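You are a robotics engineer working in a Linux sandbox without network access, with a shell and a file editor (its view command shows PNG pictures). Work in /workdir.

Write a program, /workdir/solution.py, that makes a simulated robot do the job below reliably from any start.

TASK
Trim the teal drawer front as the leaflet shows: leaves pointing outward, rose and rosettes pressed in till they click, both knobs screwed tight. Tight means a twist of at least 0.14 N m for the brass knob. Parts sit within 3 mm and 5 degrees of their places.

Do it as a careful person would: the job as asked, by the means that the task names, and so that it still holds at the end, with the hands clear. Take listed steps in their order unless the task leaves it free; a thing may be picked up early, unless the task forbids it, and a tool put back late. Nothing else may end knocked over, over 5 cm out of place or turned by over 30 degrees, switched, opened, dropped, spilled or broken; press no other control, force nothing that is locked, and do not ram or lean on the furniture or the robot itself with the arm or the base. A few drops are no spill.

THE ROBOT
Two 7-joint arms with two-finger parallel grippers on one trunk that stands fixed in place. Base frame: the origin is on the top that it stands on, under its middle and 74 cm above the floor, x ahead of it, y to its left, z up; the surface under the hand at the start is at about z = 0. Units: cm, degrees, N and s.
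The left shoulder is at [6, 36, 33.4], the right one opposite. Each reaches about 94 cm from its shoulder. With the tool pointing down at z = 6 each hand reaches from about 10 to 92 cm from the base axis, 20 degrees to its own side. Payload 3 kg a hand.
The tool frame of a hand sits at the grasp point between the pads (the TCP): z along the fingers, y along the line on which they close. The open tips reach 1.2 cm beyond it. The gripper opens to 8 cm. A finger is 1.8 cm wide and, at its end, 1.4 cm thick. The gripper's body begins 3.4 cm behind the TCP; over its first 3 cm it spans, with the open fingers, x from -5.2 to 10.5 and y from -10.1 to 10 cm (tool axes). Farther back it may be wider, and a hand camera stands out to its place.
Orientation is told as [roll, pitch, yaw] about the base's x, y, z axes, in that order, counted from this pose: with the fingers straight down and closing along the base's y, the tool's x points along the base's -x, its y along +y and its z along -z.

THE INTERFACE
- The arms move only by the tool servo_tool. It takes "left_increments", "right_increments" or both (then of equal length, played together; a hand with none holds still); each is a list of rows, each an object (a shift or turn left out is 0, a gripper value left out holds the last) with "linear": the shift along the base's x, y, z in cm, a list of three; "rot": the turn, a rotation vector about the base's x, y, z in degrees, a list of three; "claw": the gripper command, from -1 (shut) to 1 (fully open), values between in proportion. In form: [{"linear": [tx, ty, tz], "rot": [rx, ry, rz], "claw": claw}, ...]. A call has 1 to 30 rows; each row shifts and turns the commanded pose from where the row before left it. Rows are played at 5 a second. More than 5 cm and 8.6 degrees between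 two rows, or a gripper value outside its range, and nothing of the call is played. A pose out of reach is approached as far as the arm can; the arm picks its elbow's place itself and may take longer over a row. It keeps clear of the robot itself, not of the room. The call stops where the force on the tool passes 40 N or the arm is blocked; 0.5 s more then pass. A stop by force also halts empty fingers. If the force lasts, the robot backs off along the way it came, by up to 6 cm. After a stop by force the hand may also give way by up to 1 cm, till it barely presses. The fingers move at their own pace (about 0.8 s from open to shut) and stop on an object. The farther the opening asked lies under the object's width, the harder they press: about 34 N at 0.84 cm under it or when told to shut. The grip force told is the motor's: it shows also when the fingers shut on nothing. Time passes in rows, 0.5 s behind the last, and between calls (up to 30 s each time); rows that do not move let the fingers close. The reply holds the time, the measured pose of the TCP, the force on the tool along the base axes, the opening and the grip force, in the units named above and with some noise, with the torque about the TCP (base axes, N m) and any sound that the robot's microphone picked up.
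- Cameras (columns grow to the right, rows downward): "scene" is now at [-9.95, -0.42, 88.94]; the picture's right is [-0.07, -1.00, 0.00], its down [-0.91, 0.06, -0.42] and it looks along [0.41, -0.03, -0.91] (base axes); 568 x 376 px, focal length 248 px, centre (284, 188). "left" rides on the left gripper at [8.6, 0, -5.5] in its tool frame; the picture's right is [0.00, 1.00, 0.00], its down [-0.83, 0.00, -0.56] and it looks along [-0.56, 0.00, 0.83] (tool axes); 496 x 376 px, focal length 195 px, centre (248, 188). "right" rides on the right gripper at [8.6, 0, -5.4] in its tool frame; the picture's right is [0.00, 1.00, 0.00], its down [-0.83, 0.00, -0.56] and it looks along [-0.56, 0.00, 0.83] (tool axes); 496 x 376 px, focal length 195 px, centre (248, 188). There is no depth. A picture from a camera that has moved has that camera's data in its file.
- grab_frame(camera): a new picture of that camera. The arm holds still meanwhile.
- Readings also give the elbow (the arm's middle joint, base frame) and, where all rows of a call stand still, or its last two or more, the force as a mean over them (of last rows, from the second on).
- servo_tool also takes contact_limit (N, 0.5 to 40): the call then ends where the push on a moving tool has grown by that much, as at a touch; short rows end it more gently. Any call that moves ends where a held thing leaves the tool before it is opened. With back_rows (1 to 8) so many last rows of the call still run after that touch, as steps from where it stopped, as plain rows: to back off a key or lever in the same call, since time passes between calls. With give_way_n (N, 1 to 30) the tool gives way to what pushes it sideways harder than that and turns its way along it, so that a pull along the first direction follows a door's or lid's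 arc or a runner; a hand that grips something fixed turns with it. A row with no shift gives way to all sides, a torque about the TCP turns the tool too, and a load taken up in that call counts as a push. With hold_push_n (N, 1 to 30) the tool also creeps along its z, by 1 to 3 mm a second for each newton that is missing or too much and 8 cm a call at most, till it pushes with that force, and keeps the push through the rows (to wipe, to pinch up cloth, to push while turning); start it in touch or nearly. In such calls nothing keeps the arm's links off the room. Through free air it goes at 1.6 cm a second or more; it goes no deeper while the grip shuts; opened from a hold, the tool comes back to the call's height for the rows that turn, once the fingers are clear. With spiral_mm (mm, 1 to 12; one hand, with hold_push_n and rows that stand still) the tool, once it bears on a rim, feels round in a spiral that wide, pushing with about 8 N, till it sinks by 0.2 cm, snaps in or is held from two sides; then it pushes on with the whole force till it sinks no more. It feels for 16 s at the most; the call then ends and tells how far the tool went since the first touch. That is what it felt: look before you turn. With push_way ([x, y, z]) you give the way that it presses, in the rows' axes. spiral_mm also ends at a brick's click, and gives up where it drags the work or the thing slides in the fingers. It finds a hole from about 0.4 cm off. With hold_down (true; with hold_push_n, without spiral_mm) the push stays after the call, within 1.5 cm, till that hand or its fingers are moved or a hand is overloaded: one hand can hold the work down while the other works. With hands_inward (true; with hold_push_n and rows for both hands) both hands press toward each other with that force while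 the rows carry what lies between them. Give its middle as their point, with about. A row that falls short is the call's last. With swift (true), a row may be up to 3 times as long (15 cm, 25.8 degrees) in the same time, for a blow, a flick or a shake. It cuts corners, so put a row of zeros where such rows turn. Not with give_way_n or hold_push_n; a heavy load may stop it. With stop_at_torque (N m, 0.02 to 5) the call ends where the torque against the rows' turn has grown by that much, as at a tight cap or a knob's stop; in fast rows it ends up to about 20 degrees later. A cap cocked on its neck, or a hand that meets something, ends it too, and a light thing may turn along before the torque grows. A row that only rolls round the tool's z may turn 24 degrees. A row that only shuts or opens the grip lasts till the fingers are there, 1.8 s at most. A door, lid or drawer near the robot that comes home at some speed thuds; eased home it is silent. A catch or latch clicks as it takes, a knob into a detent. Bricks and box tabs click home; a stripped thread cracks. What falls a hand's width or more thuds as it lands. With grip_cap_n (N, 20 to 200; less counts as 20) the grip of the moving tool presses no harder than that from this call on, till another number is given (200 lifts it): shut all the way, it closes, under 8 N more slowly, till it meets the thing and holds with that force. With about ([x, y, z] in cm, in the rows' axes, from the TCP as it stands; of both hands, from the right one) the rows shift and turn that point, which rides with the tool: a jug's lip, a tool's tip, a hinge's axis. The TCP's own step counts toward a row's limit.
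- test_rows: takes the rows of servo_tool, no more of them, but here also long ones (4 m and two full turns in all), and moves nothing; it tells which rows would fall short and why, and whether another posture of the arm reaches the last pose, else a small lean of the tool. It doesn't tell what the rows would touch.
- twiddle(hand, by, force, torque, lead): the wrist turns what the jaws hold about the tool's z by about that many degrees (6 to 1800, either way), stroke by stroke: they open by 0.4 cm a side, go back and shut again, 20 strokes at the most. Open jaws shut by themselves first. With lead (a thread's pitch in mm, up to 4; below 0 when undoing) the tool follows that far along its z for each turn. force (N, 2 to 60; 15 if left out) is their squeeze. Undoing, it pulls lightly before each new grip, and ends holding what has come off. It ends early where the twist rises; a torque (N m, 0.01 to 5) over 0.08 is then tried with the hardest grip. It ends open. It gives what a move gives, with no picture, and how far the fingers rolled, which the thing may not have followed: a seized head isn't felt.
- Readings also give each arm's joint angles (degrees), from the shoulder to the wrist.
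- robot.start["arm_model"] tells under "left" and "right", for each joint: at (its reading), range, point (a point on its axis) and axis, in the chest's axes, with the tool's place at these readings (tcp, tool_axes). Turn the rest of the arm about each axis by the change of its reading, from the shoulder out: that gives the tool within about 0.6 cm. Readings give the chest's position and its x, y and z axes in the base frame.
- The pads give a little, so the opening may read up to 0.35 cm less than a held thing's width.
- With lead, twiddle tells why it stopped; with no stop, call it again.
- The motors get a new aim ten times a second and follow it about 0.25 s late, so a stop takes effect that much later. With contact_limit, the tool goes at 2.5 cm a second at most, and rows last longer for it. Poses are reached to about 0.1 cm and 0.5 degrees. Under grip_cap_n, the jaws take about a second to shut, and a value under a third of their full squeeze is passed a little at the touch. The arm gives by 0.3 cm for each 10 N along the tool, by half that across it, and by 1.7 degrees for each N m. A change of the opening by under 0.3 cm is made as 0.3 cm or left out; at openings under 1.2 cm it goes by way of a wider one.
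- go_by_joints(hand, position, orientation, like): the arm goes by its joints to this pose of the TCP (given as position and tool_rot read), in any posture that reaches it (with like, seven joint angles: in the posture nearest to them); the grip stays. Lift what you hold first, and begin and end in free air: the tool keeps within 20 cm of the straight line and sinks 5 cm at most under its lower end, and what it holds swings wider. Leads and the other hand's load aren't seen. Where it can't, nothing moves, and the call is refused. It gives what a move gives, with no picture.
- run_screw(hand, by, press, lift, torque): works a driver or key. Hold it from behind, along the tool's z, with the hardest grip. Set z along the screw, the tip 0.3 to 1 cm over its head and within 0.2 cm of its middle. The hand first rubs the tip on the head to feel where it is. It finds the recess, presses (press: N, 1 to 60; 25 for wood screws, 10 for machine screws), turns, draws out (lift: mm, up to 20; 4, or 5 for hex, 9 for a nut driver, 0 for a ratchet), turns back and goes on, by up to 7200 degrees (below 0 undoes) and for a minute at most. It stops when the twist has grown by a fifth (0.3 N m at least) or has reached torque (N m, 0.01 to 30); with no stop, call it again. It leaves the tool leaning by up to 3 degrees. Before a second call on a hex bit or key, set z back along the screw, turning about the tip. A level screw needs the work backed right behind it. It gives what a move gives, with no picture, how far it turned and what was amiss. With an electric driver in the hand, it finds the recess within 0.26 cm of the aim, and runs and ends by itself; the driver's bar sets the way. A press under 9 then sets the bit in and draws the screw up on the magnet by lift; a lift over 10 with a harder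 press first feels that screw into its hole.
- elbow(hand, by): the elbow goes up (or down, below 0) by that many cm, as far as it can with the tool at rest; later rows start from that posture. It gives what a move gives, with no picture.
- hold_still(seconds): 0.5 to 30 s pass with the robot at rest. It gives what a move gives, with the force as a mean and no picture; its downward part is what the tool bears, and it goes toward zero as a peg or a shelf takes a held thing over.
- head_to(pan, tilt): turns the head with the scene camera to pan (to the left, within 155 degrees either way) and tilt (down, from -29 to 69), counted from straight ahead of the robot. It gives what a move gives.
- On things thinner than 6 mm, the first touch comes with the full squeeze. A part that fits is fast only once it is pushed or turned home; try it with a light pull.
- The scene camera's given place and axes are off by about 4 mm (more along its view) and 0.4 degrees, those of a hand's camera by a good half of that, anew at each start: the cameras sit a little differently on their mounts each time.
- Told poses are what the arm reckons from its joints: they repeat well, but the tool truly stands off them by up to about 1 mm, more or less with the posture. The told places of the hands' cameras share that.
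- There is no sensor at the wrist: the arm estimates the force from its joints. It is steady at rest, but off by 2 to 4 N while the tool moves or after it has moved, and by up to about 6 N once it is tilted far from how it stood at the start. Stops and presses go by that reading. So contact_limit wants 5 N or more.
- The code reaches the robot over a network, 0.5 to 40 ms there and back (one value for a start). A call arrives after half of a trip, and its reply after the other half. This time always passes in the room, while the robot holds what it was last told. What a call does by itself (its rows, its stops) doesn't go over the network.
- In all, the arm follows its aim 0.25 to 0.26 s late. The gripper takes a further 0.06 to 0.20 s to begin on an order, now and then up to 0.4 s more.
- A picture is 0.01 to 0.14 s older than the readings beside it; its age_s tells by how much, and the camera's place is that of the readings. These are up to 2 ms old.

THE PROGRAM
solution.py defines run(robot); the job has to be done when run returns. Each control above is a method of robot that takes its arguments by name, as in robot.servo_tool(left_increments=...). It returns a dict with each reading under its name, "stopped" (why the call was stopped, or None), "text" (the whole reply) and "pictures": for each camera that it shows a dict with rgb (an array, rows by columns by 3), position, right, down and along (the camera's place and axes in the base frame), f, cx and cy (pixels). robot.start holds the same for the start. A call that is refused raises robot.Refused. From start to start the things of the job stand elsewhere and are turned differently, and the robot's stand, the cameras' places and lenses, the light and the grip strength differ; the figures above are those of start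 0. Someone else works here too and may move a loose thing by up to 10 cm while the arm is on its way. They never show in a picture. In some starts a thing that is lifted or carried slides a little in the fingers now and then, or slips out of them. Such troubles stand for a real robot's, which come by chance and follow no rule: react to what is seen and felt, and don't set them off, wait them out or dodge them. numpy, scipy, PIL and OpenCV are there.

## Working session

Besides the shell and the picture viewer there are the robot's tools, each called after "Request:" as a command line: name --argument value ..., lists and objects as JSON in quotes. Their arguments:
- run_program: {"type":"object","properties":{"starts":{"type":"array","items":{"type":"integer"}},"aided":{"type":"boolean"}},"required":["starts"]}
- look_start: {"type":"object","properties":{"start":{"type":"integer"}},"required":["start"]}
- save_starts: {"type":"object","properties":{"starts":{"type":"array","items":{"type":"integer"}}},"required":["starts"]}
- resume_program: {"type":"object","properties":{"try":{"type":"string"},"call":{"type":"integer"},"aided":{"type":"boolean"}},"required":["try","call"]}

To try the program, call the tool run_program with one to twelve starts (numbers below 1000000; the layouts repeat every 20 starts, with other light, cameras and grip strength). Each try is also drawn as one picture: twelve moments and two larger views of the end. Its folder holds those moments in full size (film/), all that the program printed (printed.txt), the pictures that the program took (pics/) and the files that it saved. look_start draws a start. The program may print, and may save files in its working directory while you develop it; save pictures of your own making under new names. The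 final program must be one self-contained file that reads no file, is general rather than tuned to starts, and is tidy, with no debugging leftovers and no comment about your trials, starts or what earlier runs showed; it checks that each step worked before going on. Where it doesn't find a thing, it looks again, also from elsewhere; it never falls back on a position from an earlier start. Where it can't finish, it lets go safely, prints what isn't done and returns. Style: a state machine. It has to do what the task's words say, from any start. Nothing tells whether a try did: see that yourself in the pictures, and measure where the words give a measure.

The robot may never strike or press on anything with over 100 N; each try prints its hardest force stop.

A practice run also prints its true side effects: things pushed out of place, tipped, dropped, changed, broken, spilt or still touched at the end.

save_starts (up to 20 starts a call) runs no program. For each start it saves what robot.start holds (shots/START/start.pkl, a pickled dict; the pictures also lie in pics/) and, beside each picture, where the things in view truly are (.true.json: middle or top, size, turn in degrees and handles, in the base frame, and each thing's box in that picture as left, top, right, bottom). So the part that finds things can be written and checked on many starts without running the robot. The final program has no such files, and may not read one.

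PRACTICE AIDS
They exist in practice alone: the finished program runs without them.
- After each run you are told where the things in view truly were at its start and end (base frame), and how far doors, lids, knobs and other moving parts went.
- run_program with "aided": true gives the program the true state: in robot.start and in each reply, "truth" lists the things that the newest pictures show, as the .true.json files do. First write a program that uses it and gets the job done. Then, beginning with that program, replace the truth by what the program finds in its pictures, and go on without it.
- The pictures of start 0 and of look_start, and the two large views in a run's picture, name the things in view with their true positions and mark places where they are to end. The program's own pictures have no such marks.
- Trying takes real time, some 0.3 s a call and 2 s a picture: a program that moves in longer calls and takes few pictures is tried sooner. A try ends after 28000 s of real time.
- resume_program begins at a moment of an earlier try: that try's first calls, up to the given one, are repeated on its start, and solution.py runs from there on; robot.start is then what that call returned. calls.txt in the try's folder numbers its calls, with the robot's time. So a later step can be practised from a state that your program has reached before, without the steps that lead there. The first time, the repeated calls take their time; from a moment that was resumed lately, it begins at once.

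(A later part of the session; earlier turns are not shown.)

```bash
cd /workdir; ls; wc -l src/* dev/*; cat src/a_head.py src/a2_parts.py src/b_kin.py
```

```text
dev
pics
runs
shots
solution.py
src
start0
v
   55 src/a2_parts.py
   80 src/a_head.py
  109 src/b_kin.py
  117 src/c2_parts.py
  150 src/c_vision.py
  131 src/d_arm.py
  259 src/e_job.py
   37 dev/base.py
   11 dev/colors.py
    6 dev/consts.py
   36 dev/dbg.py
   59 dev/exp.py
   21 dev/kin.py
   62 dev/kin2.py
  104 dev/kin3.py
   16 dev/lib.py
    3 dev/mk.sh
    1 dev/pr.sh
   16 dev/show.py
   21 dev/survey.py
   15 dev/t1.py
   13 dev/t2.py
   15 dev/t3.py
   20 dev/t4.py
   18 dev/t5.py
    9 dev/t6.py
    7 dev/t7.py
   11 dev/t8.py
 1402 total
"""Trims the teal drawer front with a rose, two leaves, four rosettes, four mouldings and two knobs.

Lengths are in cm, angles in degrees, forces in N; places are in the robot's base frame unless noted.
"""

from dataclasses import dataclass

import cv2
import numpy as np
from scipy.optimize import least_squares
from scipy.spatial.transform import Rotation as Rot

HANDS = ('left', 'right')
UP = np.array([0.0, 0.0, 1.0])
TOOL_DOWN = np.diag([-1.0, 1.0, -1.0])
FINGERTIP = 1.2
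HAND_CORNERS = np.array([[0, 0, FINGERTIP], [10.5, 2.5, -3.4], [10.5, -2.5, -3.4], [10.5, 0, -8], [-5.2, 0, -5],
                         [2.5, 10, -3.4], [-2.5, 10, -3.4], [2.5, -10, -3.4], [-2.5, -10, -3.4],
                         [0, 10, -9], [0, -10, -9]])
MAST = np.array([[0.0, 0, 0], [-8, 0, 90]])

FRONT_SIZE = np.array([17.4, 36.0])
FRONT_HEIGHT = 3.3
TRAY_BELOW_FRONT = 0.6
BOARD_BELOW_FRONT = 1.8
HOLES = np.array([(0, 0)] + [(x, s * y) for s in (1, -1) for x, y in (
    (0, 4.3), (0, 6.9), (1.8, 10), (-1.8, 10), (6, 5.8), (-6, 5.8), (6, 10), (-6, 10), (0, 15.2))])


class Trouble(Exception):
    """A step did not work out."""


def spin(yaw):
    return Rot.from_euler('z', yaw, degrees=True).as_matrix()


def tool_frame(yaw, lean=0.0):
    """Fingers down and turned by yaw; a positive lean tips the hand toward its camera's side."""
    return Rot.from_euler('ZY', [yaw, -lean], degrees=True).as_matrix() @ TOOL_DOWN


def wrap(angle, period=360.0):
    return (angle + period / 2) % period - period / 2


def floats(values):
    return [float(v) for v in values]


@dataclass
class Pose:
    """A place and a turn."""
    p: np.ndarray
    R: np.ndarray

    @staticmethod
    def upright(p, yaw):
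        return Pose(np.array(p, float), spin(yaw))

    @property
    def yaw(self):
        return float(np.degrees(np.arctan2(self.R[1, 0], self.R[0, 0])))

    def __call__(self, points):
        return self.p + np.asarray(points, float) @ self.R.T

    def __matmul__(self, other):
        return Pose(self(other.p), self.R @ other.R)

    def inverse(self):
        return Pose(-self.p @ self.R, self.R.T)

    def shifted(self, by):
        return Pose(self.p + by, self.R)

    def raised(self, by):
        return self.shifted(by * UP)


# ---------------------------------------------------------------- the parts and their places

def lathe(*rings):
    """Points of a round body, from (radius, height) pairs."""
    angles = np.radians(np.arange(0, 360, 10))
    return np.array([(r * np.cos(a), r * np.sin(a), z) for r, z in rings for a in angles])


def mirrored(*points):
    return np.array([(x, side * y, z) for x, y, z in points for side in (1, -1)])


def moulding(length):
    half = length / 2
    return mirrored(*[(end * (half - inset), y, z) for end in (1, -1)
                      for inset, y, z in ((0, 0.7, 0), (0, 0.7, 0.8), (0.3, 0.3, 1.2), (0.5, 0.1, 1.35))])


@dataclass(eq=False)
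class Kind:
    """A sort of part. Its frame lies in its foot, midway between its pins, with x along it."""
    name: str
    pieces: tuple
    pins: tuple
    grips: tuple
    grip_height: float
    fixing: str
    pin_length: float = 0.8

    def __post_init__(self):
        self.body = np.vstack(self.pieces)
        self.length, self.width, self.height = np.ptp(self.body, axis=0)
        self.round = len(self.pins) == 1
        self.pin_roots = np.outer(self.pins, [1.0, 0, 0])


LEAF_RIM = ((2.2, 0.12), (1.0, 0.6), (-0.4, 1.1), (-0.9, 1.15), (-2.7, 0.5))
LEAF = Kind('leaf', (mirrored(*[(x, y, z) for x, y in LEAF_RIM for z in (0, 0.75)], (1, 0.4, 1.05), (-1.4, 0.6, 1.1)),),
            (-1.3, 1.3), (-0.7,), 1.35, 'set')
LONG = Kind('long moulding', (moulding(16),), (-5.8, 5.8), (0,), 1.35, 'set')
SHORT = Kind('short moulding', (moulding(8),), (-1.8, 1.8), (1.9, -1.9), 1.35, 'set')
ROSE = Kind('rose', (lathe((2.3, 0), (2.3, 0.8), (2.05, 1.7), (1.2, 2.45)),), (0,), (0,), 1.4, 'click')
ROSETTE = Kind('rosette', (lathe((1.5, 0), (1.5, 0.8), (1.25, 1.4), (0.7, 1.8)),), (0,), (0,), 1.4, 'click')
KNOB = Kind('knob', (lathe((0.9, 0), (0.9, 0.15), (0.4, 0.8)), lathe((1.5, 1.9), (1.5, 2.9), (0.9, 3.2))),
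            (0,), (0,), 2.6, 'screw', 0.9)
CAST_KINDS = (LEAF, LONG, SHORT, ROSE, ROSETTE)


# The leaflet's steps in their order: kind, place on the front (x across it, y along it) and turn.
LEAFLET = ((ROSE, 0, 0, 0), (LEAF, 0, -5.6, -90), (LEAF, 0, 5.6, 90),
           (ROSETTE, -6, 10, 0), (ROSETTE, -6, -10, 0), (ROSETTE, 6, 10, 0), (ROSETTE, 6, -10, 0),
           (LONG, -6, 0, 90), (LONG, 6, 0, 90), (SHORT, 0, -10, 0), (SHORT, 0, 10, 0),
           (KNOB, 0, 15.2, 0), (KNOB, 0, -15.2, 0))


# ---------------------------------------------------------------- the arm's model

def segment_distance(points, a, b):
    t = np.clip((points - a) @ (b - a) / max((b - a) @ (b - a), 1e-9), 0, 1)
    return np.linalg.norm(points - a - t[:, None] * (b - a), axis=1)


class Chain:
    """Kinematics of one arm, for choosing postures and joint paths."""

    JOINT_MARGINS = np.array([12, 10, 12, 3, 5, 4, 10.0])
    POSTURES = ((10, 0, 0, 25), (15, -45, -145, -20), (15, 45, 145, -20))

    def __init__(self, model, chest):
        self.at = np.array(model['at'], float)
        self.low, self.high = np.array(model['range'], float).T
        self.points = np.array(model['point']) + chest
        axes = np.array(model['axis'], float)
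        self.axes = axes / np.linalg.norm(axes, axis=1)[:, None]
        self.cross = np.array([np.cross(np.eye(3), a) for a in self.axes])
        self.cross_squared = self.cross @ self.cross
        self.tool = Pose(np.array(model['tcp']) + chest, Rot.from_matrix(np.array(model['tool_axes']).T).as_matrix())
        self.shoulder = self.points[0]

    def forward(self, q):
        """The tool's pose, and a point on each joint's axis with that axis."""
        angles = np.radians(q - self.at)[:, None, None]
        turns = np.eye(3) + np.sin(angles) * self.cross + (1 - np.cos(angles)) * self.cross_squared
        R, t = np.eye(3), np.zeros(3)
        points, axes = np.empty((7, 3)), np.empty((7, 3))
        for i in range(7):
            points[i], axes[i] = R @ self.points[i] + t, R @ self.axes[i]
            R = R @ turns[i]
            t = points[i] - R @ self.points[i]
        return Pose(t, R) @ self.tool, points, axes

    def clearance(self, q):
        """Least gap between hand or forearm and the arm's column, shoulder and upper arm, or the head's mast."""
        tool, joints, axes = self.forward(q)
        shoulder, upper, elbow, wrist = joints[[0, 2, 3, 4]]
        forearm = (elbow - wrist) / np.linalg.norm(elbow - wrist)
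        balls = np.vstack([tool(HAND_CORNERS), tool(np.outer([-8, -16, -24], UP)),
                           wrist - 8.5 * axes[5] + np.outer([0, 7, 14], forearm), wrist + 6 * axes[5]])
        radii = np.r_[np.full(len(HAND_CORNERS), 1.0), np.full(3, 5.5), np.full(4, 4.5)]
        gaps = [segment_distance(balls, shoulder * [1, 1, 0], shoulder) - 7 - radii,
                segment_distance(balls, shoulder - 6.5 * axes[1], shoulder + 6.5 * axes[1]) - 6.5 - radii,
                segment_distance(balls, shoulder, upper) - 6 - radii,
                segment_distance(np.vstack([balls, elbow]), *MAST) - 12]
        return min(gap.min() for gap in gaps)

    def strain(self, q):
        """Cost of a posture: near its joints' ends, near itself, or with the elbow swung out."""
        ends = (np.exp((self.low - q) / self.JOINT_MARGINS) + np.exp((q - self.high) / self.JOINT_MARGINS)).sum()
        swung = 1e-5 * q[2] ** 2 + (q[1] * np.sin(np.radians(q[2])) / 45) ** 2
        return 3 * ends + swung + np.exp(min(5, (1 - self.clearance(q)) / 1.5))

    def solve(self, goal, seed, easing=0):
        """Joint angles near seed for a tool pose, eased along the self-motion; None if out of reach."""
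        q = np.clip(seed, self.low + 1, self.high - 1)
        stride = 6.0
        for _ in range(40 + 3 * easing):
            tool, joints, axes = self.forward(q)
            jacobian = np.vstack([np.cross(axes, tool.p - joints).T, 20 * axes.T])
            error = np.r_[goal.p - tool.p, 20 * Rot.from_matrix(goal.R @ tool.R.T).as_rotvec()]
            size = np.linalg.norm(error)
            damped = jacobian @ jacobian.T + (0.01 + 0.3 * size) * np.eye(6)
            step = np.degrees(jacobian.T @ np.linalg.solve(damped, error))
            step /= max(1, np.abs(step).max() / 15)
            if size < 0.3 and easing and stride > 1:
                easing -= 1
                free = np.linalg.svd(jacobian)[2][6] * stride
                best = min((0, 1, -1), key=lambda way: self.strain(q + step + way * free))
                step += best * free
                stride *= 1 if best else 0.5
            elif size < 0.01:
                return q
            q = np.clip(q + step, self.low + 0.5, self.high - 0.5)
        return None

    def follow(self, q, goal):
        """Postures along a straight shift of the tool from posture q; None if it falls short."""
        way = self.forward(q)[0].p - goal.p
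        path = [q]
        for left in np.linspace(1, 0, int(np.linalg.norm(way) / 1.2) + 2)[1:]:
            path.append(self.solve(goal.shifted(left * way), path[-1]))
            if path[-1] is None:
                return None
        return path

    def stations(self, hover, work):
        """(strain, posture) at hover, best first, for an arm that is to go straight on to work."""
        offset = work.p - self.shoulder
        bearing = np.degrees(np.arctan2(offset[1], offset[0])) * self.axes[0][2]
        found = []
        for lean, twist, roll, bend in self.POSTURES:
            seed = np.array([bearing - twist, lean, twist, 155, roll, bend, 0.0])
            tool, _, axes = self.forward(seed)
            turn = Rot.from_matrix(work.R @ tool.R.T).as_rotvec(degrees=True) @ axes[6]
            middle = (self.low[6] + self.high[6]) / 2
            seed[6] = middle + wrap(turn - middle)
            q = self.solve(Pose((hover.p + work.p) / 2, work.R), seed, easing=25)
            if q is None or (abs(q[4]) > 90 and q[1] < 0):
                continue
            up, down = self.follow(q, hover), self.follow(q, work)
            if up and down:
                found.append((max(map(self.strain, up + down)), up[-1]))
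        return sorted(found, key=lambda station: station[0])
```

```bash
cd /workdir; cat src/c_vision.py src/c2_parts.py
```

```text
# ---------------------------------------------------------------- seeing

def disc(diameter):
    size = 2 * int(diameter / 2) + 1
    return cv2.getStructuringElement(cv2.MORPH_ELLIPSE, (size, size))


def tints(rgb):
    """Colour measures that shade hardly changes: (warm like wood, green like the front, yellow like brass)."""
    red, green, blue = np.moveaxis(np.log(rgb + 3), -1, 0)
    return red - blue, green - red, green - blue


def camera_pose(picture):
    return Pose(np.array(picture['position'], float),
                np.array([picture['right'], picture['down'], picture['along']], float).T)


class View:
    """A picture with its camera, corrected by the mount's shift and turn."""

    def __init__(self, picture, mount=np.zeros(6)):
        self.picture = picture
        self.camera = camera_pose(picture) @ Pose(mount[:3], Rot.from_rotvec(mount[3:], degrees=True).as_matrix())
        self.focal = picture['f']
        self.centre = np.array([picture['cx'], picture['cy']]) - 0.5

    @property
    def rgb(self):
        return cv2.GaussianBlur(self.picture['rgb'].astype(np.float32), (0, 0), 0.6)

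    def project(self, points):
        local = (points - self.camera.p) @ self.camera.R
        return self.centre + self.focal * local[..., :2] / np.maximum(local[..., 2:], 1e-3)

    def cast(self, pixels, z):
        rays = np.insert((pixels - self.centre) / self.focal, 2, 1, axis=-1) @ self.camera.R.T
        return self.camera.p + rays * (z - self.camera.p[2]) / rays[..., 2:]

    def plan(self, middle, reach, cell, picture=None):
        """The level plane through middle as seen from above: values, the cells' places, and which are in view."""
        x, y = (np.arange(-r, r, cell) for r in np.broadcast_to(reach, 2))
        places = middle + np.stack(np.meshgrid(x, y, [0.0], indexing='ij'), -1)[:, :, 0]
        pixels = self.project(places).astype(np.float32)
        seen = ((pixels >= 0) & (pixels <= 2 * self.centre)).all(-1)
        picture = self.rgb if picture is None else picture
        return cv2.remap(picture, pixels, None, cv2.INTER_LINEAR, borderMode=cv2.BORDER_REPLICATE), places, seen


def blobs(mask):
    count, labels, boxes, _ = cv2.connectedComponentsWithStats(mask.astype(np.uint8))
    for label in range(1, count):
        left, top, wide, high, _ = boxes[label]
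        yield np.argwhere(labels[top:top + high, left:left + wide] == label) + [top, left]


def footprint(points):
    """Middle, length, width and heading of the smallest rectangle round points on a level plane."""
    middle, (a, b), angle = cv2.minAreaRect(points[:, :2].astype(np.float32))
    return np.array([*middle, points[0, 2]]), max(a, b), min(a, b), angle if a >= b else angle + 90


def find_front(view):
    """Rough pose of the drawer front, whose y runs along its length, or None."""
    cell = 0.25
    rgb, places, seen = view.plan(np.array([40, 0, FRONT_HEIGHT]), (35, 60), cell)
    green = np.where(seen & (rgb.max(-1) > 25), tints(rgb)[1], 0)
    for level in (0.22, 0.16, 0.3, 0.1):
        for cells in blobs(cv2.morphologyEx((green > level).astype(np.uint8), cv2.MORPH_OPEN, disc(5))):
            middle, length, width, heading = footprint(places[tuple(cells.T)])
            if np.abs([width, length] - FRONT_SIZE).max() < 2.5 and len(cells) * cell ** 2 > 0.6 * length * width:
                return Pose.upright(middle, wrap(heading - 90, 180))
    return None


def find_holes(view, middle, reach, in_front):
    """Middles of the pin holes that lie fully in view round middle, in the teal front or else in wood."""
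    cell = 0.05
    rgb, places, seen = view.plan(middle, reach, cell)
    light = cv2.GaussianBlur(rgb.sum(-1), (0, 0), 1)
    dark = 1 - light / np.maximum(cv2.morphologyEx(light, cv2.MORPH_CLOSE, np.ones((25, 25))), 1)
    warm, green, _ = tints(cv2.GaussianBlur(rgb, (0, 0), 1.5))
    ground = seen & (dark < 0.2) & (green > 0.12 if in_front else warm > 0.3)
    offsets = np.argwhere(disc(25)) - 12
    rim = np.linalg.norm(offsets, axis=1) > 10.5
    holes = []
    for cells in blobs(dark > 0.22):
        around = np.round(cells.mean(0)).astype(int) + offsets
        if not 50 < len(cells) < 330 or around.min() < 0 or (around.max(0) >= dark.shape).any():
            continue
        around = tuple(around.T)
        spread = np.sqrt(np.linalg.eigvalsh(np.cov(cells.T)))
        if spread[0] > 0.62 * spread[1] and ground[around][rim].mean() > 0.93:
            weight = np.clip(dark[around] / dark[around].max() - 0.25, 0, 0.35)
            holes.append(weight @ places[around] / weight.sum())
    return np.reshape(holes, (-1, 3))


def match_holes(holes, front, slack):
    """Pairs (holes seen, their places on the front) that agree best, for a front up to slack away."""
    pattern = np.insert(HOLES, 2, 0, axis=1)
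    offsets = holes[:, None] - front(pattern)
    shifts = offsets[np.linalg.norm(offsets, axis=2) < slack]
    best = np.empty((0, 2), int)
    for shift in sorted(shifts, key=np.linalg.norm):
        pairs = np.argwhere(np.linalg.norm(offsets - shift, axis=2) < 0.25 + 0.25 * slack)
        best = pairs if len(pairs) > len(best) else best
    return holes[best[:, 0]], pattern[best[:, 1]]


def calibrate(pictures, front, level=None):
    """Camera mount and front's pose from pictures of the hole pattern; level is the front's height, if felt."""
    sights = []
    for picture in pictures:
        view = View(picture)
        holes, pattern = match_holes(find_holes(view, front.p, 22, True), front, 2.5)
        if len(holes) < 6:
            raise Trouble('the holes of the front are not in view')
        sights.append((picture, view.project(holes), pattern))

    def misfit(x):
        mount, pose, sways = x[:6], Pose.upright(x[6:9], x[9]), x[10:].reshape(-1, 3)
        errors = [(View(picture, mount).project(pose(pattern) + sway) - pixels).ravel() / 0.25
                  for (picture, pixels, pattern), sway in zip(sights, sways)]
        felt = 0 if level is None else (x[8] - level) / 0.01
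        return np.concatenate(errors + [mount / 0.3, sways.ravel() / 0.03, [felt]])

    x = np.r_[np.zeros(6), front.p, front.yaw, np.zeros(3 * len(sights))]
    x = least_squares(misfit, least_squares(misfit, x).x, loss='soft_l1').x
    if np.median(np.abs(misfit(x))) > 3:
        raise Trouble('the pictures of the front do not agree')
    return x[:6], Pose.upright(x[6:9], x[9])


def track_front(view, front, near):
    """The front's pose corrected by the holes in view, most exactly near a point; None without holes."""
    holes, pattern = match_holes(find_holes(view, front.p, 20, True), front, 0.8)
    if not len(holes):
        return None
    errors = (holes - front(pattern))[:, :2]
    trust = 1 / (0.015 + 0.003 * np.linalg.norm(holes - near, axis=1))

    def misfit(x):
        moved = nudged(front, np.array([x[0], x[1], 0, 0, 0, x[2]]))
        return np.r_[((holes - moved(pattern))[:, :2] * trust[:, None]).ravel(), x / [0.3, 0.3, 0.25]]

    x = least_squares(misfit, np.zeros(3), loss='soft_l1').x
    return nudged(front, np.array([x[0], x[1], 0, 0, 0, x[2]]))


def contrast(view, kind, on_front):
    """A picture whose value rises from a part of this kind to the ground beside it."""
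    warm, green, yellow = tints(view.rgb)
    if on_front:
        return -0.25 * warm if kind is KNOB else 0.7 * green
    return -0.6 * yellow if kind is KNOB else warm


def outline(view, kind, pose):
    """A part's outline in a view: its points in the part's frame, their pixels, and outward normals there."""
    projected = [view.project(pose(piece)).astype(np.float32) for piece in kind.pieces]
    hulls = [cv2.convexHull(pixels, returnPoints=False)[:, 0] for pixels in projected]
    points, normals = [], []
    for piece, pixels, hull in zip(kind.pieces, projected, hulls):
        for a, b in zip(hull, np.roll(hull, -1)):
            edge = pixels[b] - pixels[a]
            length = np.linalg.norm(edge)
            count = int(np.clip(length / 2 + 0.5, 1, 60))
            points.append(piece[a] + np.outer((np.arange(count) + 0.5) / count, piece[b] - piece[a]))
            normals.append(np.tile(edge[::-1] * [1, -1] / length, (count, 1)))
    points, normals = np.vstack(points), np.vstack(normals)
    pixels = view.project(pose(points))
    shown = ((pixels > 3) & (pixels < 2 * view.centre - 3)).all(1)
    for corners, hull in zip(projected, hulls):
        shown &= [cv2.pointPolygonTest(corners[hull], floats(p), False) < 0 for p in pixels + normals]
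    return points[shown], pixels[shown], normals[shown]


def nudged(pose, by):
    """The pose after a shift and a turn (six numbers) in its own frame."""
    return pose @ Pose(by[:3], Rot.from_rotvec(by[3:], degrees=True).as_matrix())


def fit_outline(view, kind, pose, picture, freedoms, slack):
    """Moves a part's pose, within the freedoms of nudged, till its outline lies on edges up to slack away.

    Returns the pose and the share of the outline that the picture bears out.
    """
    scale = view.focal / np.linalg.norm(pose.p - view.camera.p)
    basis = np.diag([0.01, 0.01, 0.01, 0.1, 0.1, 0.1])[list(freedoms)]
    for reach in np.maximum(np.array([1, 1, 0.5, 0.25, 0, 0]) * slack * scale, 2.5):
        points, pixels, normals = outline(view, kind, pose)
        if len(points) < 12:
            return pose, 0.0
        steps = np.arange(-reach - 1.5, reach + 1.6, 0.25)
        spots = (pixels[:, None] + steps[:, None] * normals[:, None]).astype(np.float32)
        profiles = cv2.remap(picture, spots, None, cv2.INTER_LINEAR, borderMode=cv2.BORDER_REPLICATE)
        rises = profiles[:, 12:] - profiles[:, :-12]
        offsets = steps[6:-6][np.argmax(rises * (1 - 0.3 * (steps[6:-6] / reach) ** 2), axis=1)]
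        strength = np.clip(rises.max(1) / 0.06 - 1, 0, 1)
        slopes = np.array([((view.project(nudged(pose, b)(points)) - pixels) * normals).sum(1) for b in basis]).T
        slopes = np.column_stack([slopes, np.ones(len(points))])
        x = np.zeros(slopes.shape[1])
        for spread in np.linspace(reach, 0.7, 6):
            weights = strength / (1 + ((offsets - slopes @ x) / spread) ** 2) ** 2
            stiffness = np.diag(np.r_[np.full(len(basis), 0.002), 0.2 * len(points)])
            x = np.linalg.solve((slopes.T * weights) @ slopes + stiffness, slopes.T @ (weights * offsets))
        pose = nudged(pose, x[:-1] @ basis)
    return pose, float(np.mean(strength * (np.abs(offsets - slopes @ x) < 1.3)))


def fit_standing(view, kind, pose, picture, slack=0.6):
    return fit_outline(view, kind, pose, picture, (0, 1) if kind.round else (0, 1, 5), slack)


@dataclass(eq=False)
class Part:
    kind: Kind
    pose: Pose

    def distance(self, points):
        """How far points lie outside the part's footprint, seen from above."""
        reach = (self.kind.length - self.kind.width) / 2
        middle = (self.kind.body[:, 0].max() + self.kind.body[:, 0].min()) / 2
        ends = self.pose([(middle - reach, 0, 0), (middle + reach, 0, 0)])[:, :2]
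        return segment_distance(np.atleast_2d(points)[:, :2], *ends) - self.kind.width / 2


def guess_parts(view, kinds, middle, picture, levels, waist):
    """Rough parts from the patches of picture, at any of these levels, that have the size of one of the kinds."""
    cell, guesses = 0.1, []
    values, places, seen = view.plan(middle + waist * UP, 20, cell, picture)
    values = np.where(seen, cv2.GaussianBlur(values, (0, 0), 1), -9)
    for level in levels:
        mask = cv2.morphologyEx((values < level).astype(np.uint8), cv2.MORPH_CLOSE, disc(7))
        for cells in blobs(cv2.morphologyEx(mask, cv2.MORPH_OPEN, disc(5))):
            centre, length, width, heading = footprint(places[tuple(cells.T)])
            for kind in kinds:
                excess = np.array([length - kind.length, width - kind.width])
                if excess.min() > -0.7 and excess.max() < 1.2 and len(cells) * cell ** 2 > 0.5 * length * width:
                    guesses += [(np.abs(excess).sum(), Part(kind, Pose.upright(centre - waist * UP, heading + turn)))
                                for turn in ((0, 180) if kind is LEAF else (0,))]
    kept = []
    for _, part in sorted(guesses, key=lambda guess: guess[0]):
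        if not any(part.kind is other.kind and np.linalg.norm(part.pose.p - other.pose.p) < 0.4
                   and (part.kind is not LEAF or abs(wrap(part.pose.yaw - other.pose.yaw)) < 90) for other in kept):
            kept.append(part)
    return kept


def find_parts(view, middle):
    """The parts that stand on wood round middle, at its height."""
    found = []
    for kinds, levels, waist, enough in (((KNOB,), np.arange(-0.5, -0.25, 0.03), 2.5, 0.55),
                                         (CAST_KINDS, np.arange(0.02, 0.62, 0.035), 0.8, 0.7)):
        picture = contrast(view, kinds[0], False)
        for guess in guess_parts(view, kinds, middle, picture, levels, waist):
            pose, share = fit_standing(view, guess.kind, guess.pose, picture)
            if share > enough:
                found.append((share + 0.02 * guess.kind.length, Part(guess.kind, pose)))
    parts = []
    for _, part in sorted(found, key=lambda fit: -fit[0]):
        if all(other.distance(part.pose.p)[0] > 0.3 for other in parts):
            parts.append(part)
    return parts
```

```bash
cd /workdir; cat src/d_arm.py src/e_job.py; cat dev/dbg.py dev/mk.sh dev/lib.py
```

```text
# ---------------------------------------------------------------- moving

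class Link:
    """The robot, with its newest readings."""

    def __init__(self, robot):
        self.robot = robot
        self.reading = robot.start

    def call(self, control, **arguments):
        reply = getattr(self.robot, control)(**arguments)
        if 'left_position' in reply:
            self.reading = reply
        return reply

    def picture(self, camera):
        return self.call('grab_frame', camera=camera)['pictures'][camera]


class Arm:
    """One arm with its gripper and hand camera."""

    LIFTS = ((0, 0), (0, -8), (-8, -8), (0, -16), (-8, -16), (-8, -28))

    def __init__(self, link, side):
        self.link, self.side = link, side
        self.sign = 1 if side == 'left' else -1
        start = link.robot.start
        self.chain = Chain(start['arm_model'][side], np.array(start['chest position']))
        self.tool_from_camera = camera_pose(start['pictures'][side]).inverse() @ self.pose
        self.mount = np.zeros(6)
        self.load = np.empty((0, 3))
        self.parked = False

    def read(self, name):
        return np.array(self.link.reading[f'{self.side}_{name}'], float)

    @property
    def pose(self):
        turn = Rot.from_euler('xyz', self.read('tool_rot'), degrees=True)
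        return Pose(self.read('position'), turn.as_matrix() @ TOOL_DOWN)

    def look(self):
        """A new view from the hand camera, and the tool's pose in it."""
        picture = self.link.picture(self.side)
        return View(picture, self.mount), camera_pose(picture) @ self.tool_from_camera

    def servo(self, rows, **options):
        self.parked = False
        for first in range(0, len(rows), 30):
            reply = self.link.call('servo_tool', **{f'{self.side}_increments': rows[first:first + 30]}, **options)
            if reply['stopped']:
                break
        return reply

    def error(self, goal):
        return goal.p - self.pose.p, Rot.from_matrix(goal.R @ self.pose.R.T).as_rotvec(degrees=True)

    def move(self, goal, stride=1.0, **options):
        """Straight to goal, by stride cm a row."""
        shift, turn = self.error(goal)
        count = int(max(np.linalg.norm(shift) / stride, np.linalg.norm(turn) / 6)) + 1
        return self.servo([{'linear': floats(shift / count), 'rot': floats(turn / count)}] * count, **options)

    def settle(self, goal, stride=1.0):
        """Straight to goal through free air, and then corrected for what the arm leaves over."""
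        for _ in range(3):
            reply = self.move(goal, stride)
            if reply['stopped']:
                raise Trouble(f"the {self.side} arm was stopped: {reply['stopped']}")
            shift, turn = self.error(goal)
            if np.linalg.norm(shift) < 0.035 and np.linalg.norm(turn) < 0.2:
                break

    def jaws(self, opening):
        """Sets the gripper's opening, and returns the one that it reaches."""
        self.servo([{'claw': float(np.clip(opening / 4 - 1, -1, 1))}])
        return float(self.read('finger_gap'))

    def hazard(self, way, floor, reach):
        """By how much a joint path dips under floor, nears the robot itself, or nears the leaflet beyond reach."""
        path = np.vstack([np.linspace(a, b, int(np.abs(b - a).max() / 8) + 2) for a, b in zip(way, way[1:])])
        corners = np.array([self.chain.forward(q)[0](np.vstack([HAND_CORNERS, self.load])) for q in path])
        margins = ((corners[..., 2].min(1) - floor),
                   np.array([self.chain.clearance(q) for q in path]) - 2,
                   (reach + 0.6 * corners[..., 2] - corners[..., 0]).min(1))
        return sum(max(0, min(0, m[0], m[-1]) - 0.3 - m.min()) for m in margins)

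    def routes(self, stations, floor, reach):
        """Joint paths to the given postures, straight or arched upward, the best first."""
        here, found = self.read('joint angles'), []
        for strain, there in stations:
            for rank, (shoulder, elbow) in enumerate(self.LIFTS):
                lift, lead = np.array([0, shoulder, 0, elbow, 0, 0, 0]), 0.15 * (there - here)
                way = [here, here + lift + lead, there + lift - lead, there] if rank else [here, there]
                cost = strain + 5 * self.hazard(way, floor, reach) + np.abs(there - here).max() / 200 + 0.1 * rank
                found.append((cost, way))
        return [way for _, way in sorted(found, key=lambda route: route[0])]

    def hop(self, there, goal=None):
        """By the joints to a posture, in halves where the tool would swing wide or the move is refused."""
        here = self.read('joint angles')
        halfway = (here + there) / 2
        goal = goal or self.chain.forward(there)[0]
        if np.linalg.norm(self.chain.forward(halfway)[0].p - (self.pose.p + goal.p) / 2) < 8:
            try:
                angles = Rot.from_matrix(goal.R @ TOOL_DOWN).as_euler('xyz', degrees=True)
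                reply = self.link.call('go_by_joints', hand=self.side, position=floats(goal.p),
                                       orientation=floats(angles), like=floats(there))
                if reply['stopped']:
                    raise Trouble(f"the {self.side} arm was stopped: {reply['stopped']}")
                return True
            except self.link.robot.Refused:
                if np.abs(there - here).max() < 8:
                    return False
        return self.hop(halfway) and np.abs(self.read('joint angles') - halfway).max() < 0.45 * np.abs(
            there - here).max() and self.hop(there, goal)

    def travel(self, hover, work, front):
        """Through free air above the things to hover, in a posture that leads straight on to work."""
        self.parked = False
        stations = self.chain.stations(hover, work)
        if not stations:
            raise Trouble(f'the {self.side} arm does not reach {np.round(work.p)}')
        for choice in range(4):
            way = self.routes(stations, front.p[2] + 4.2, front.p[0] + 22)[choice]
            if all(self.hop(q) for q in way[1:-1]) and self.hop(way[-1], hover):
                return
        raise Trouble(f'the {self.side} arm finds no way to {np.round(hover.p)}')


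# ---------------------------------------------------------------- the job

CARRY_HEIGHT = 5.0
JAW_ROOM = 1.3
KNOB_TORQUE = 0.2
UNDERSIDE = np.array([(x, y, -3.4) for x in np.arange(-5, 10.6, 1.55) for y in np.arange(-10, 10.1, 1.25)
                      if min(abs(x), abs(y)) <= 2.5])


def crowding(tool, kind, others, floor):
    """By how much the hand, opened for a part of this kind, comes too near other parts or the floor."""
    inner = (kind.width + JAW_ROOM) / 2
    fingers = tool(mirrored(*[(x, inner + y, FINGERTIP) for x in (-0.9, 0, 0.9) for y in (0, 0.8, 1.6)]))
    body = tool(UNDERSIDE)
    worst = floor + 0.8 - body[:, 2].min()
    for other in others:
        top = other.pose.p[2] + other.kind.height
        for points, margin in ((fingers, 0.3), (body, 0.6)):
            worst = max(worst, (margin - np.maximum(other.distance(points), points[:, 2] - top)).max())
    return max(worst, 0)


@dataclass
class Plan:
    """How one part gets to its seat: by which arm, and with the tool in which pose in the part's frame."""
    arm: Arm
    part: Part
    seat: Pose
    grip: Pose


class Job:
    """The state machine. Each state is a method that returns the next state, or None at the end."""

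    def __init__(self, robot):
        self.link = Link(robot)
        self.arms = [Arm(self.link, side) for side in HANDS]
        self.front = None
        self.todo = [Part(kind, Pose.upright((x, y, 0), yaw)) for kind, x, y, yaw in LEAFLET]
        self.done = []
        self.stock = []
        self.plan = self.held = None

    def run(self):
        state = self.locate
        while state:
            state = state()

    # ---- helpers

    def rest_pose(self, arm):
        return Pose(np.array([42.0, 48 * arm.sign, 30]), TOOL_DOWN)

    def travel(self, arm, hover, work=None):
        for other in self.arms:
            if other is not arm:
                self.park(other)
        arm.travel(hover, work or hover.raised(-1), self.front)

    def park(self, arm):
        if not arm.parked:
            arm.travel(self.rest_pose(arm), self.rest_pose(arm), self.front)
            arm.parked = True

    def above(self, tool, foot):
        """The tool raised till a part whose foot is at that height clears everything."""
        return tool.raised(self.front.p[2] + CARRY_HEIGHT - foot.p[2])

    def placed(self):
        return [Part(part.kind, self.front @ part.pose) for part in self.done]

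    def plans(self, arm, part, target, lean):
        """Ways to take a part to its target with the hand leaning so, the likeliest first."""
        kind = part.kind
        outward = part.pose.p - arm.chain.shoulder
        away = np.degrees(np.arctan2(outward[1], outward[0])) + 180 - part.pose.yaw
        yaws = away + np.array([0, 20, -20, 45, -45, 80, -80, 120, -120, 180]) if kind.round else (180, 0)
        for yaw in yaws:
            for along in kind.grips:
                grip = Pose(np.array([along, 0, kind.grip_height + 0.011 * lean]), tool_frame(yaw, lean))
                for turn in (0, 180) if kind in (LONG, SHORT) else (0,):
                    yield Plan(arm, part, target.pose @ Pose.upright((0, 0, 0), turn), grip)

    def cost(self, plan):
        total = 0
        others = [part for part in self.stock if part is not plan.part] + self.placed()
        for foot in (plan.part.pose, self.front @ plan.seat):
            tool = foot @ plan.grip
            total += 30 * crowding(tool, plan.part.kind, others, self.front.p[2])
            stations = total < 30 and plan.arm.chain.stations(self.above(tool, foot), tool)
            if not stations:
                return np.inf
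            total += stations[0][0]
        return total

    # ---- states

    def locate(self):
        self.front = find_front(View(self.link.robot.start['pictures']['scene']))
        for arm in self.arms:
            arm.move(self.rest_pose(arm), 3)
            arm.parked = True
        return self.calibrate

    def calibrate(self):
        for arm in self.arms:
            pictures = []
            for place, yaw in (((4, 0, 14), 0), ((0, -2 * arm.sign, 11), -90 * arm.sign), ((-3, 0, 12), 180)):
                self.travel(arm, self.front @ Pose(np.array(place, float), tool_frame(yaw)))
                pictures.append(arm.look()[0].picture)
            _, self.front = calibrate(pictures, self.front)
            touch = self.front @ Pose(np.array([3, 0, FINGERTIP]), tool_frame(180))
            arm.jaws(2)
            arm.move(touch.raised(1), 1.5)
            arm.move(touch.raised(-1), 0.1, contact_limit=6)
            level = arm.pose.p[2] - FINGERTIP
            arm.move(touch.raised(7))
            arm.mount, self.front = calibrate(pictures, self.front, level)
            note('MOUNT', arm.side, *arm.mount.round(3), *self.front.p.round(3), round(self.front.yaw, 3))
            arm.jaws(8)
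            self.travel(arm, self.front @ Pose(np.array([6, 31 * arm.sign, 15.0]), tool_frame(0, -25)))
            self.stock += find_parts(arm.look()[0], self.front((2, 31 * arm.sign, -TRAY_BELOW_FRONT)))
        for part in self.stock:
            if part.kind.round:
                part.pose = Pose(part.pose.p, self.front.R)
        return self.choose

    def choose(self):
        if not self.todo:
            return self.finish
        target, best = self.todo[0], (np.inf, None)
        for lean in (0, 8, 14):
            for part in sorted((part for part in self.stock if part.kind is target.kind), key=lambda p: -p.pose.p[0]):
                arm = self.arms[int(self.front.inverse()(part.pose.p)[1] < 0)]
                for plan in self.plans(arm, part, target, lean):
                    cost = self.cost(plan) + 0.15 * lean
                    best = (cost, plan) if cost < best[0] else best
                    if best[0] < 1.5 + 0.2 * lean:
                        break
                else:
                    continue
                break
            if best[0] < 3 + 0.2 * lean:
                break
        self.plan = best[1]
        TAG[0] = target.kind.name.split()[0] + str(len(self.done))
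        note('PLAN', TAG[0], round(best[0], 1), 'lean', lean, self.plan.part.pose.p.round(2), self.plan.grip.p, round(self.plan.grip.yaw))
        return self.approach

    def approach(self):
        arm, part, grip = self.plan.arm, self.plan.part, self.plan.grip
        arm.jaws(part.kind.width + JAW_ROOM)
        self.travel(arm, self.above(part.pose @ grip, part.pose), part.pose @ grip)
        view, _ = arm.look()
        pose, share = fit_standing(view, part.kind, part.pose, contrast(view, part.kind, False))
        note('HOVER', (pose.p - part.pose.p).round(2), round(pose.yaw, 1), round(share, 2))
        if share < 0.4:
            raise Trouble(f'the {part.kind.name} is not where it was')
        part.pose = pose
        return self.grasp

    def grasp(self):
        arm, part, grip = self.plan.arm, self.plan.part, self.plan.grip
        tool = part.pose @ grip
        arm.settle(tool.raised(part.kind.height - grip.p[2] + FINGERTIP + 0.3))
        reply = arm.move(tool, 0.4, contact_limit=10)
        arm.settle(tool)
        self.at_grip = arm.pose
        gap = arm.jaws(0)
        self.at_grip = arm.pose
        if abs(gap - part.kind.width + 0.15) > 0.4:
            raise Trouble(f'the fingers missed the {part.kind.name}')
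        return self.lift

    def lift(self):
        arm, part, grip = self.plan.arm, self.plan.part, self.plan.grip
        kind = part.kind
        arm.move(self.at_grip.raised(1.2), 0.3)
        hover = self.above(self.at_grip, part.pose)
        arm.move(hover)
        if kind in (LONG, SHORT):
            arm.move(hover.shifted(2.2 * hover.R[:, 1]))
        view, tool = arm.look()
        holes = find_holes(view, part.pose.p, kind.length / 2 + 1.5, False)
        self.held = self.at_grip.inverse() @ part.pose
        note('HELD by outline', self.held.p.round(3), 'holes', self.at_grip.inverse()(holes).round(3).tolist())
        pins = part.pose(kind.pin_roots)
        shifts = [(hole - pin) @ part.pose.R for hole in holes for pin in pins if np.linalg.norm(hole - pin) < 0.35]
        nominal = grip.inverse()
        offset = (self.held.p - nominal.p) @ nominal.R
        if shifts:
            offset += np.mean(shifts, axis=0)
        self.held = nominal @ Pose.upright(offset, 0)
        self.held.p[1] = 0
        arm.load = self.held(kind.body[::3] - kind.pin_length * UP)
        self.stock.remove(part)
        return self.carry

    def carry(self):
        arm, kind = self.plan.arm, self.plan.part.kind
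        seat = self.front @ self.plan.seat
        tool = seat @ self.held.inverse()
        hover = self.above(tool, seat)
        self.travel(arm, hover.shifted(2.2 * hover.R[:, 1] * (kind in (LONG, SHORT))), tool)
        view, tool = arm.look()
        front = track_front(view, self.front, seat.p)
        pose, share = fit_outline(view, kind, tool @ self.held, contrast(view, kind, True), (0, 1) if kind.round else (0, 1, 5), 0.4)
        d = (tool @ self.held).inverse() @ pose
        note('AIM front', front and (front.p.round(3), round(front.yaw, 2)), 'held', self.held.p.round(3), 'seen', d.p.round(3), round(d.yaw, 1), round(share, 2), truth(kind, pose.p))
        DATA.append(dict(tag='p%03d_%s' % (COUNT[0], TAG[0]), kind=kind.name, mount=arm.mount, tool=(tool.p, tool.R), held=(self.held.p, self.held.R), front=(self.front.p, self.front.R)))
        self.front = front or self.front
        return self.insert

    def insert(self):
        arm, kind = self.plan.arm, self.plan.part.kind
        seat = self.front @ self.plan.seat
        goal = seat @ self.held.inverse()
        arm.move(self.above(goal, seat))
        arm.settle(goal.raised(kind.pin_length + 0.25))
        arm.move(goal.raised(-0.3), 0.1, contact_limit=6)
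        left = arm.pose.p - goal.p
        note('INSERT', left.round(2))
        if left[2] > kind.pin_length - 0.12:
            arm.servo([{}] * 3, hold_push_n=10, spiral_mm=4, push_way=[0, 0, -1])
            note('SPIRAL', (arm.pose.p - goal.p).round(2))
        if kind.fixing == 'click':
            arm.servo([{}] * 10, hold_push_n=28, push_way=[0, 0, -1])
            note('PRESS', (arm.pose.p - goal.p).round(2))
        if kind.fixing == 'screw':
            for _ in range(3):
                reply = self.link.call('twiddle', hand=arm.side, by=1800, lead=1.0, torque=KNOB_TORQUE)
                if 'torque asked' in reply['text']:
                    break
            note('SCREW', (arm.pose.p - goal.p).round(2))
        return self.release

    def release(self):
        arm, kind = self.plan.arm, self.plan.part.kind
        seat = self.front @ self.plan.seat
        arm.jaws(kind.width + 1.0)
        arm.load = np.empty((0, 3))
        arm.move(arm.pose.raised(CARRY_HEIGHT))
        view, _ = arm.look()
        front = track_front(view, self.front, seat.p)
        self.front = front or self.front
        seat = self.front @ self.plan.seat
        pose, share = fit_standing(view, kind, seat, contrast(view, kind, True))
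        d = seat.inverse() @ pose
        note('CHECK', d.p.round(2), round(d.yaw, 1), round(share, 2), truth(kind, pose.p))
        self.done.append(self.todo.pop(0))
        return self.choose

    def finish(self):
        for arm in self.arms:
            self.park(arm)


def run(robot):
    Job(robot).run()


# ---- development hooks
import pickle, time
_call = Link.call
LOG = open('log.txt', 'w')
def note(*a):
    print(*a, file=LOG, flush=True)
TAG = ['start']; COUNT = [0, 0]; TRUTH = [None]
def _logged(self, control, **k):
    try:
        r = _call(self, control, **k)
    except self.robot.Refused as e:
        note('   REFUSED', control, e, np.round(k.get('position', 0), 1), np.round(k.get('like', 0))); raise
    COUNT[1] += 1
    if control == 'grab_frame':
        COUNT[0] += 1; name = 'p%03d_%s' % (COUNT[0], TAG[0]); TRUTH[0] = r.get('truth')
        pickle.dump(dict(r, last={a: b for a, b in self.reading.items() if a != 'pictures'}), open(name + '.pkl', 'wb')); note(COUNT[1], '  picture', name)
    else:
        h = k.get('hand') or ('left' if 'left_increments' in k else 'right')
        extra = ' | '.join(l for l in r['text'].split('\n') if not l.startswith(('left', 'right', 'chest', 'head', 'clock')))
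        extra = extra.replace("the force on the tool changed by as much as was asked; the commanded pose now lies on the row's line, as far along as the tool got", 'TOUCH')
        note(COUNT[1], '%6.1f' % r['clock'], control[:5], h[0], *r[h + '_position'], '|', *r[h + '_tool_rot'], 'F', *r[h + '_contact_force'], 'g', r[h + '_finger_gap'], r[h + '_finger_force'],
             [round(a) for a in r[h + '_joint angles']] if control == 'go_by_joints' else '', {a: b for a, b in k.items() if a not in ('hand', 'position', 'orientation', 'like') and 'increments' not in a} or '', extra)
    return r
Link.call = _logged
DATA = []
def truth(kind, near):
    T = [t for t in TRUTH[0] or [] if kind.name.split()[0] in t['name'] and (kind.name != 'rose' or 'rosette' not in t['name'])]
    if not T: return ''
    t = min(T, key=lambda t: np.linalg.norm(np.array(t['centre']) - near))
    return 'TRUTH', t['centre'], t['yaw'], t['tilt'], t['foot_top_z']
_run = run
def run(robot):
    try: _run(robot)
    finally: pickle.dump(DATA, open('data.pkl', 'wb'))
cd /workdir; cat src/a_head.py src/a2_parts.py src/b_kin.py src/c_vision.py src/c2_parts.py src/d_arm.py src/e_job.py > solution.py
[ "$1" = clean ] || cat dev/dbg.py $2 >> solution.py
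python3 -c "import ast;ast.parse(open('/workdir/solution.py').read())"
import pickle,glob,time,sys
for _f in ('a_head','a2_parts','b_kin','c_vision','c2_parts'): exec(open(f'/workdir/src/{_f}.py').read())
def PK(f): return pickle.load(open(f,'rb'))
def PIC(f): return list(PK(f)['pictures'].values())[0]
SLOTS={LEAF:[(9.6,28.5),(9.6,23.5)],LONG:[(2.5,38.5),(2.5,33.5)],SHORT:[(-1.5,28.5),(-1.5,23.5)],ROSE:[(2,-31)],ROSETTE:[(-5.5,-24),(-5.5,-31),(-5.5,-38),(2,-24)],KNOB:[(9.5,-24),(9.5,-31)]}
def overlay(v,kind,pose,size=300,margin=1.25):
    pts,px,n=outline(v,kind,pose); c=(px.max(0)+px.min(0))/2; r=max(np.ptp(px,axis=0).max()/2*margin+4,20); s=size/2/r
    M=np.array([[-s,0,size/2+s*c[0]],[0,-s,size/2+s*c[1]]])
    im=cv2.warpAffine(np.clip((v.picture['rgb'][...,::-1]/255.)**.75*255,0,255).astype(np.uint8),M,(size,size),flags=cv2.INTER_CUBIC)
    for p in px@M[:,:2].T+M[:,2]: cv2.circle(im,(int(p[0]+.5),int(p[1]+.5)),1,(0,0,255),-1)
    return im
def sheet(ims,cols,out='v/a.png'):
    ims=list(ims)
    while len(ims)%cols: ims.append(ims[0]*0)
    cv2.imwrite(out,np.vstack([np.hstack(ims[i:i+cols]) for i in range(0,len(ims),cols)]))
KINDS=CAST_KINDS+(KNOB,)
```

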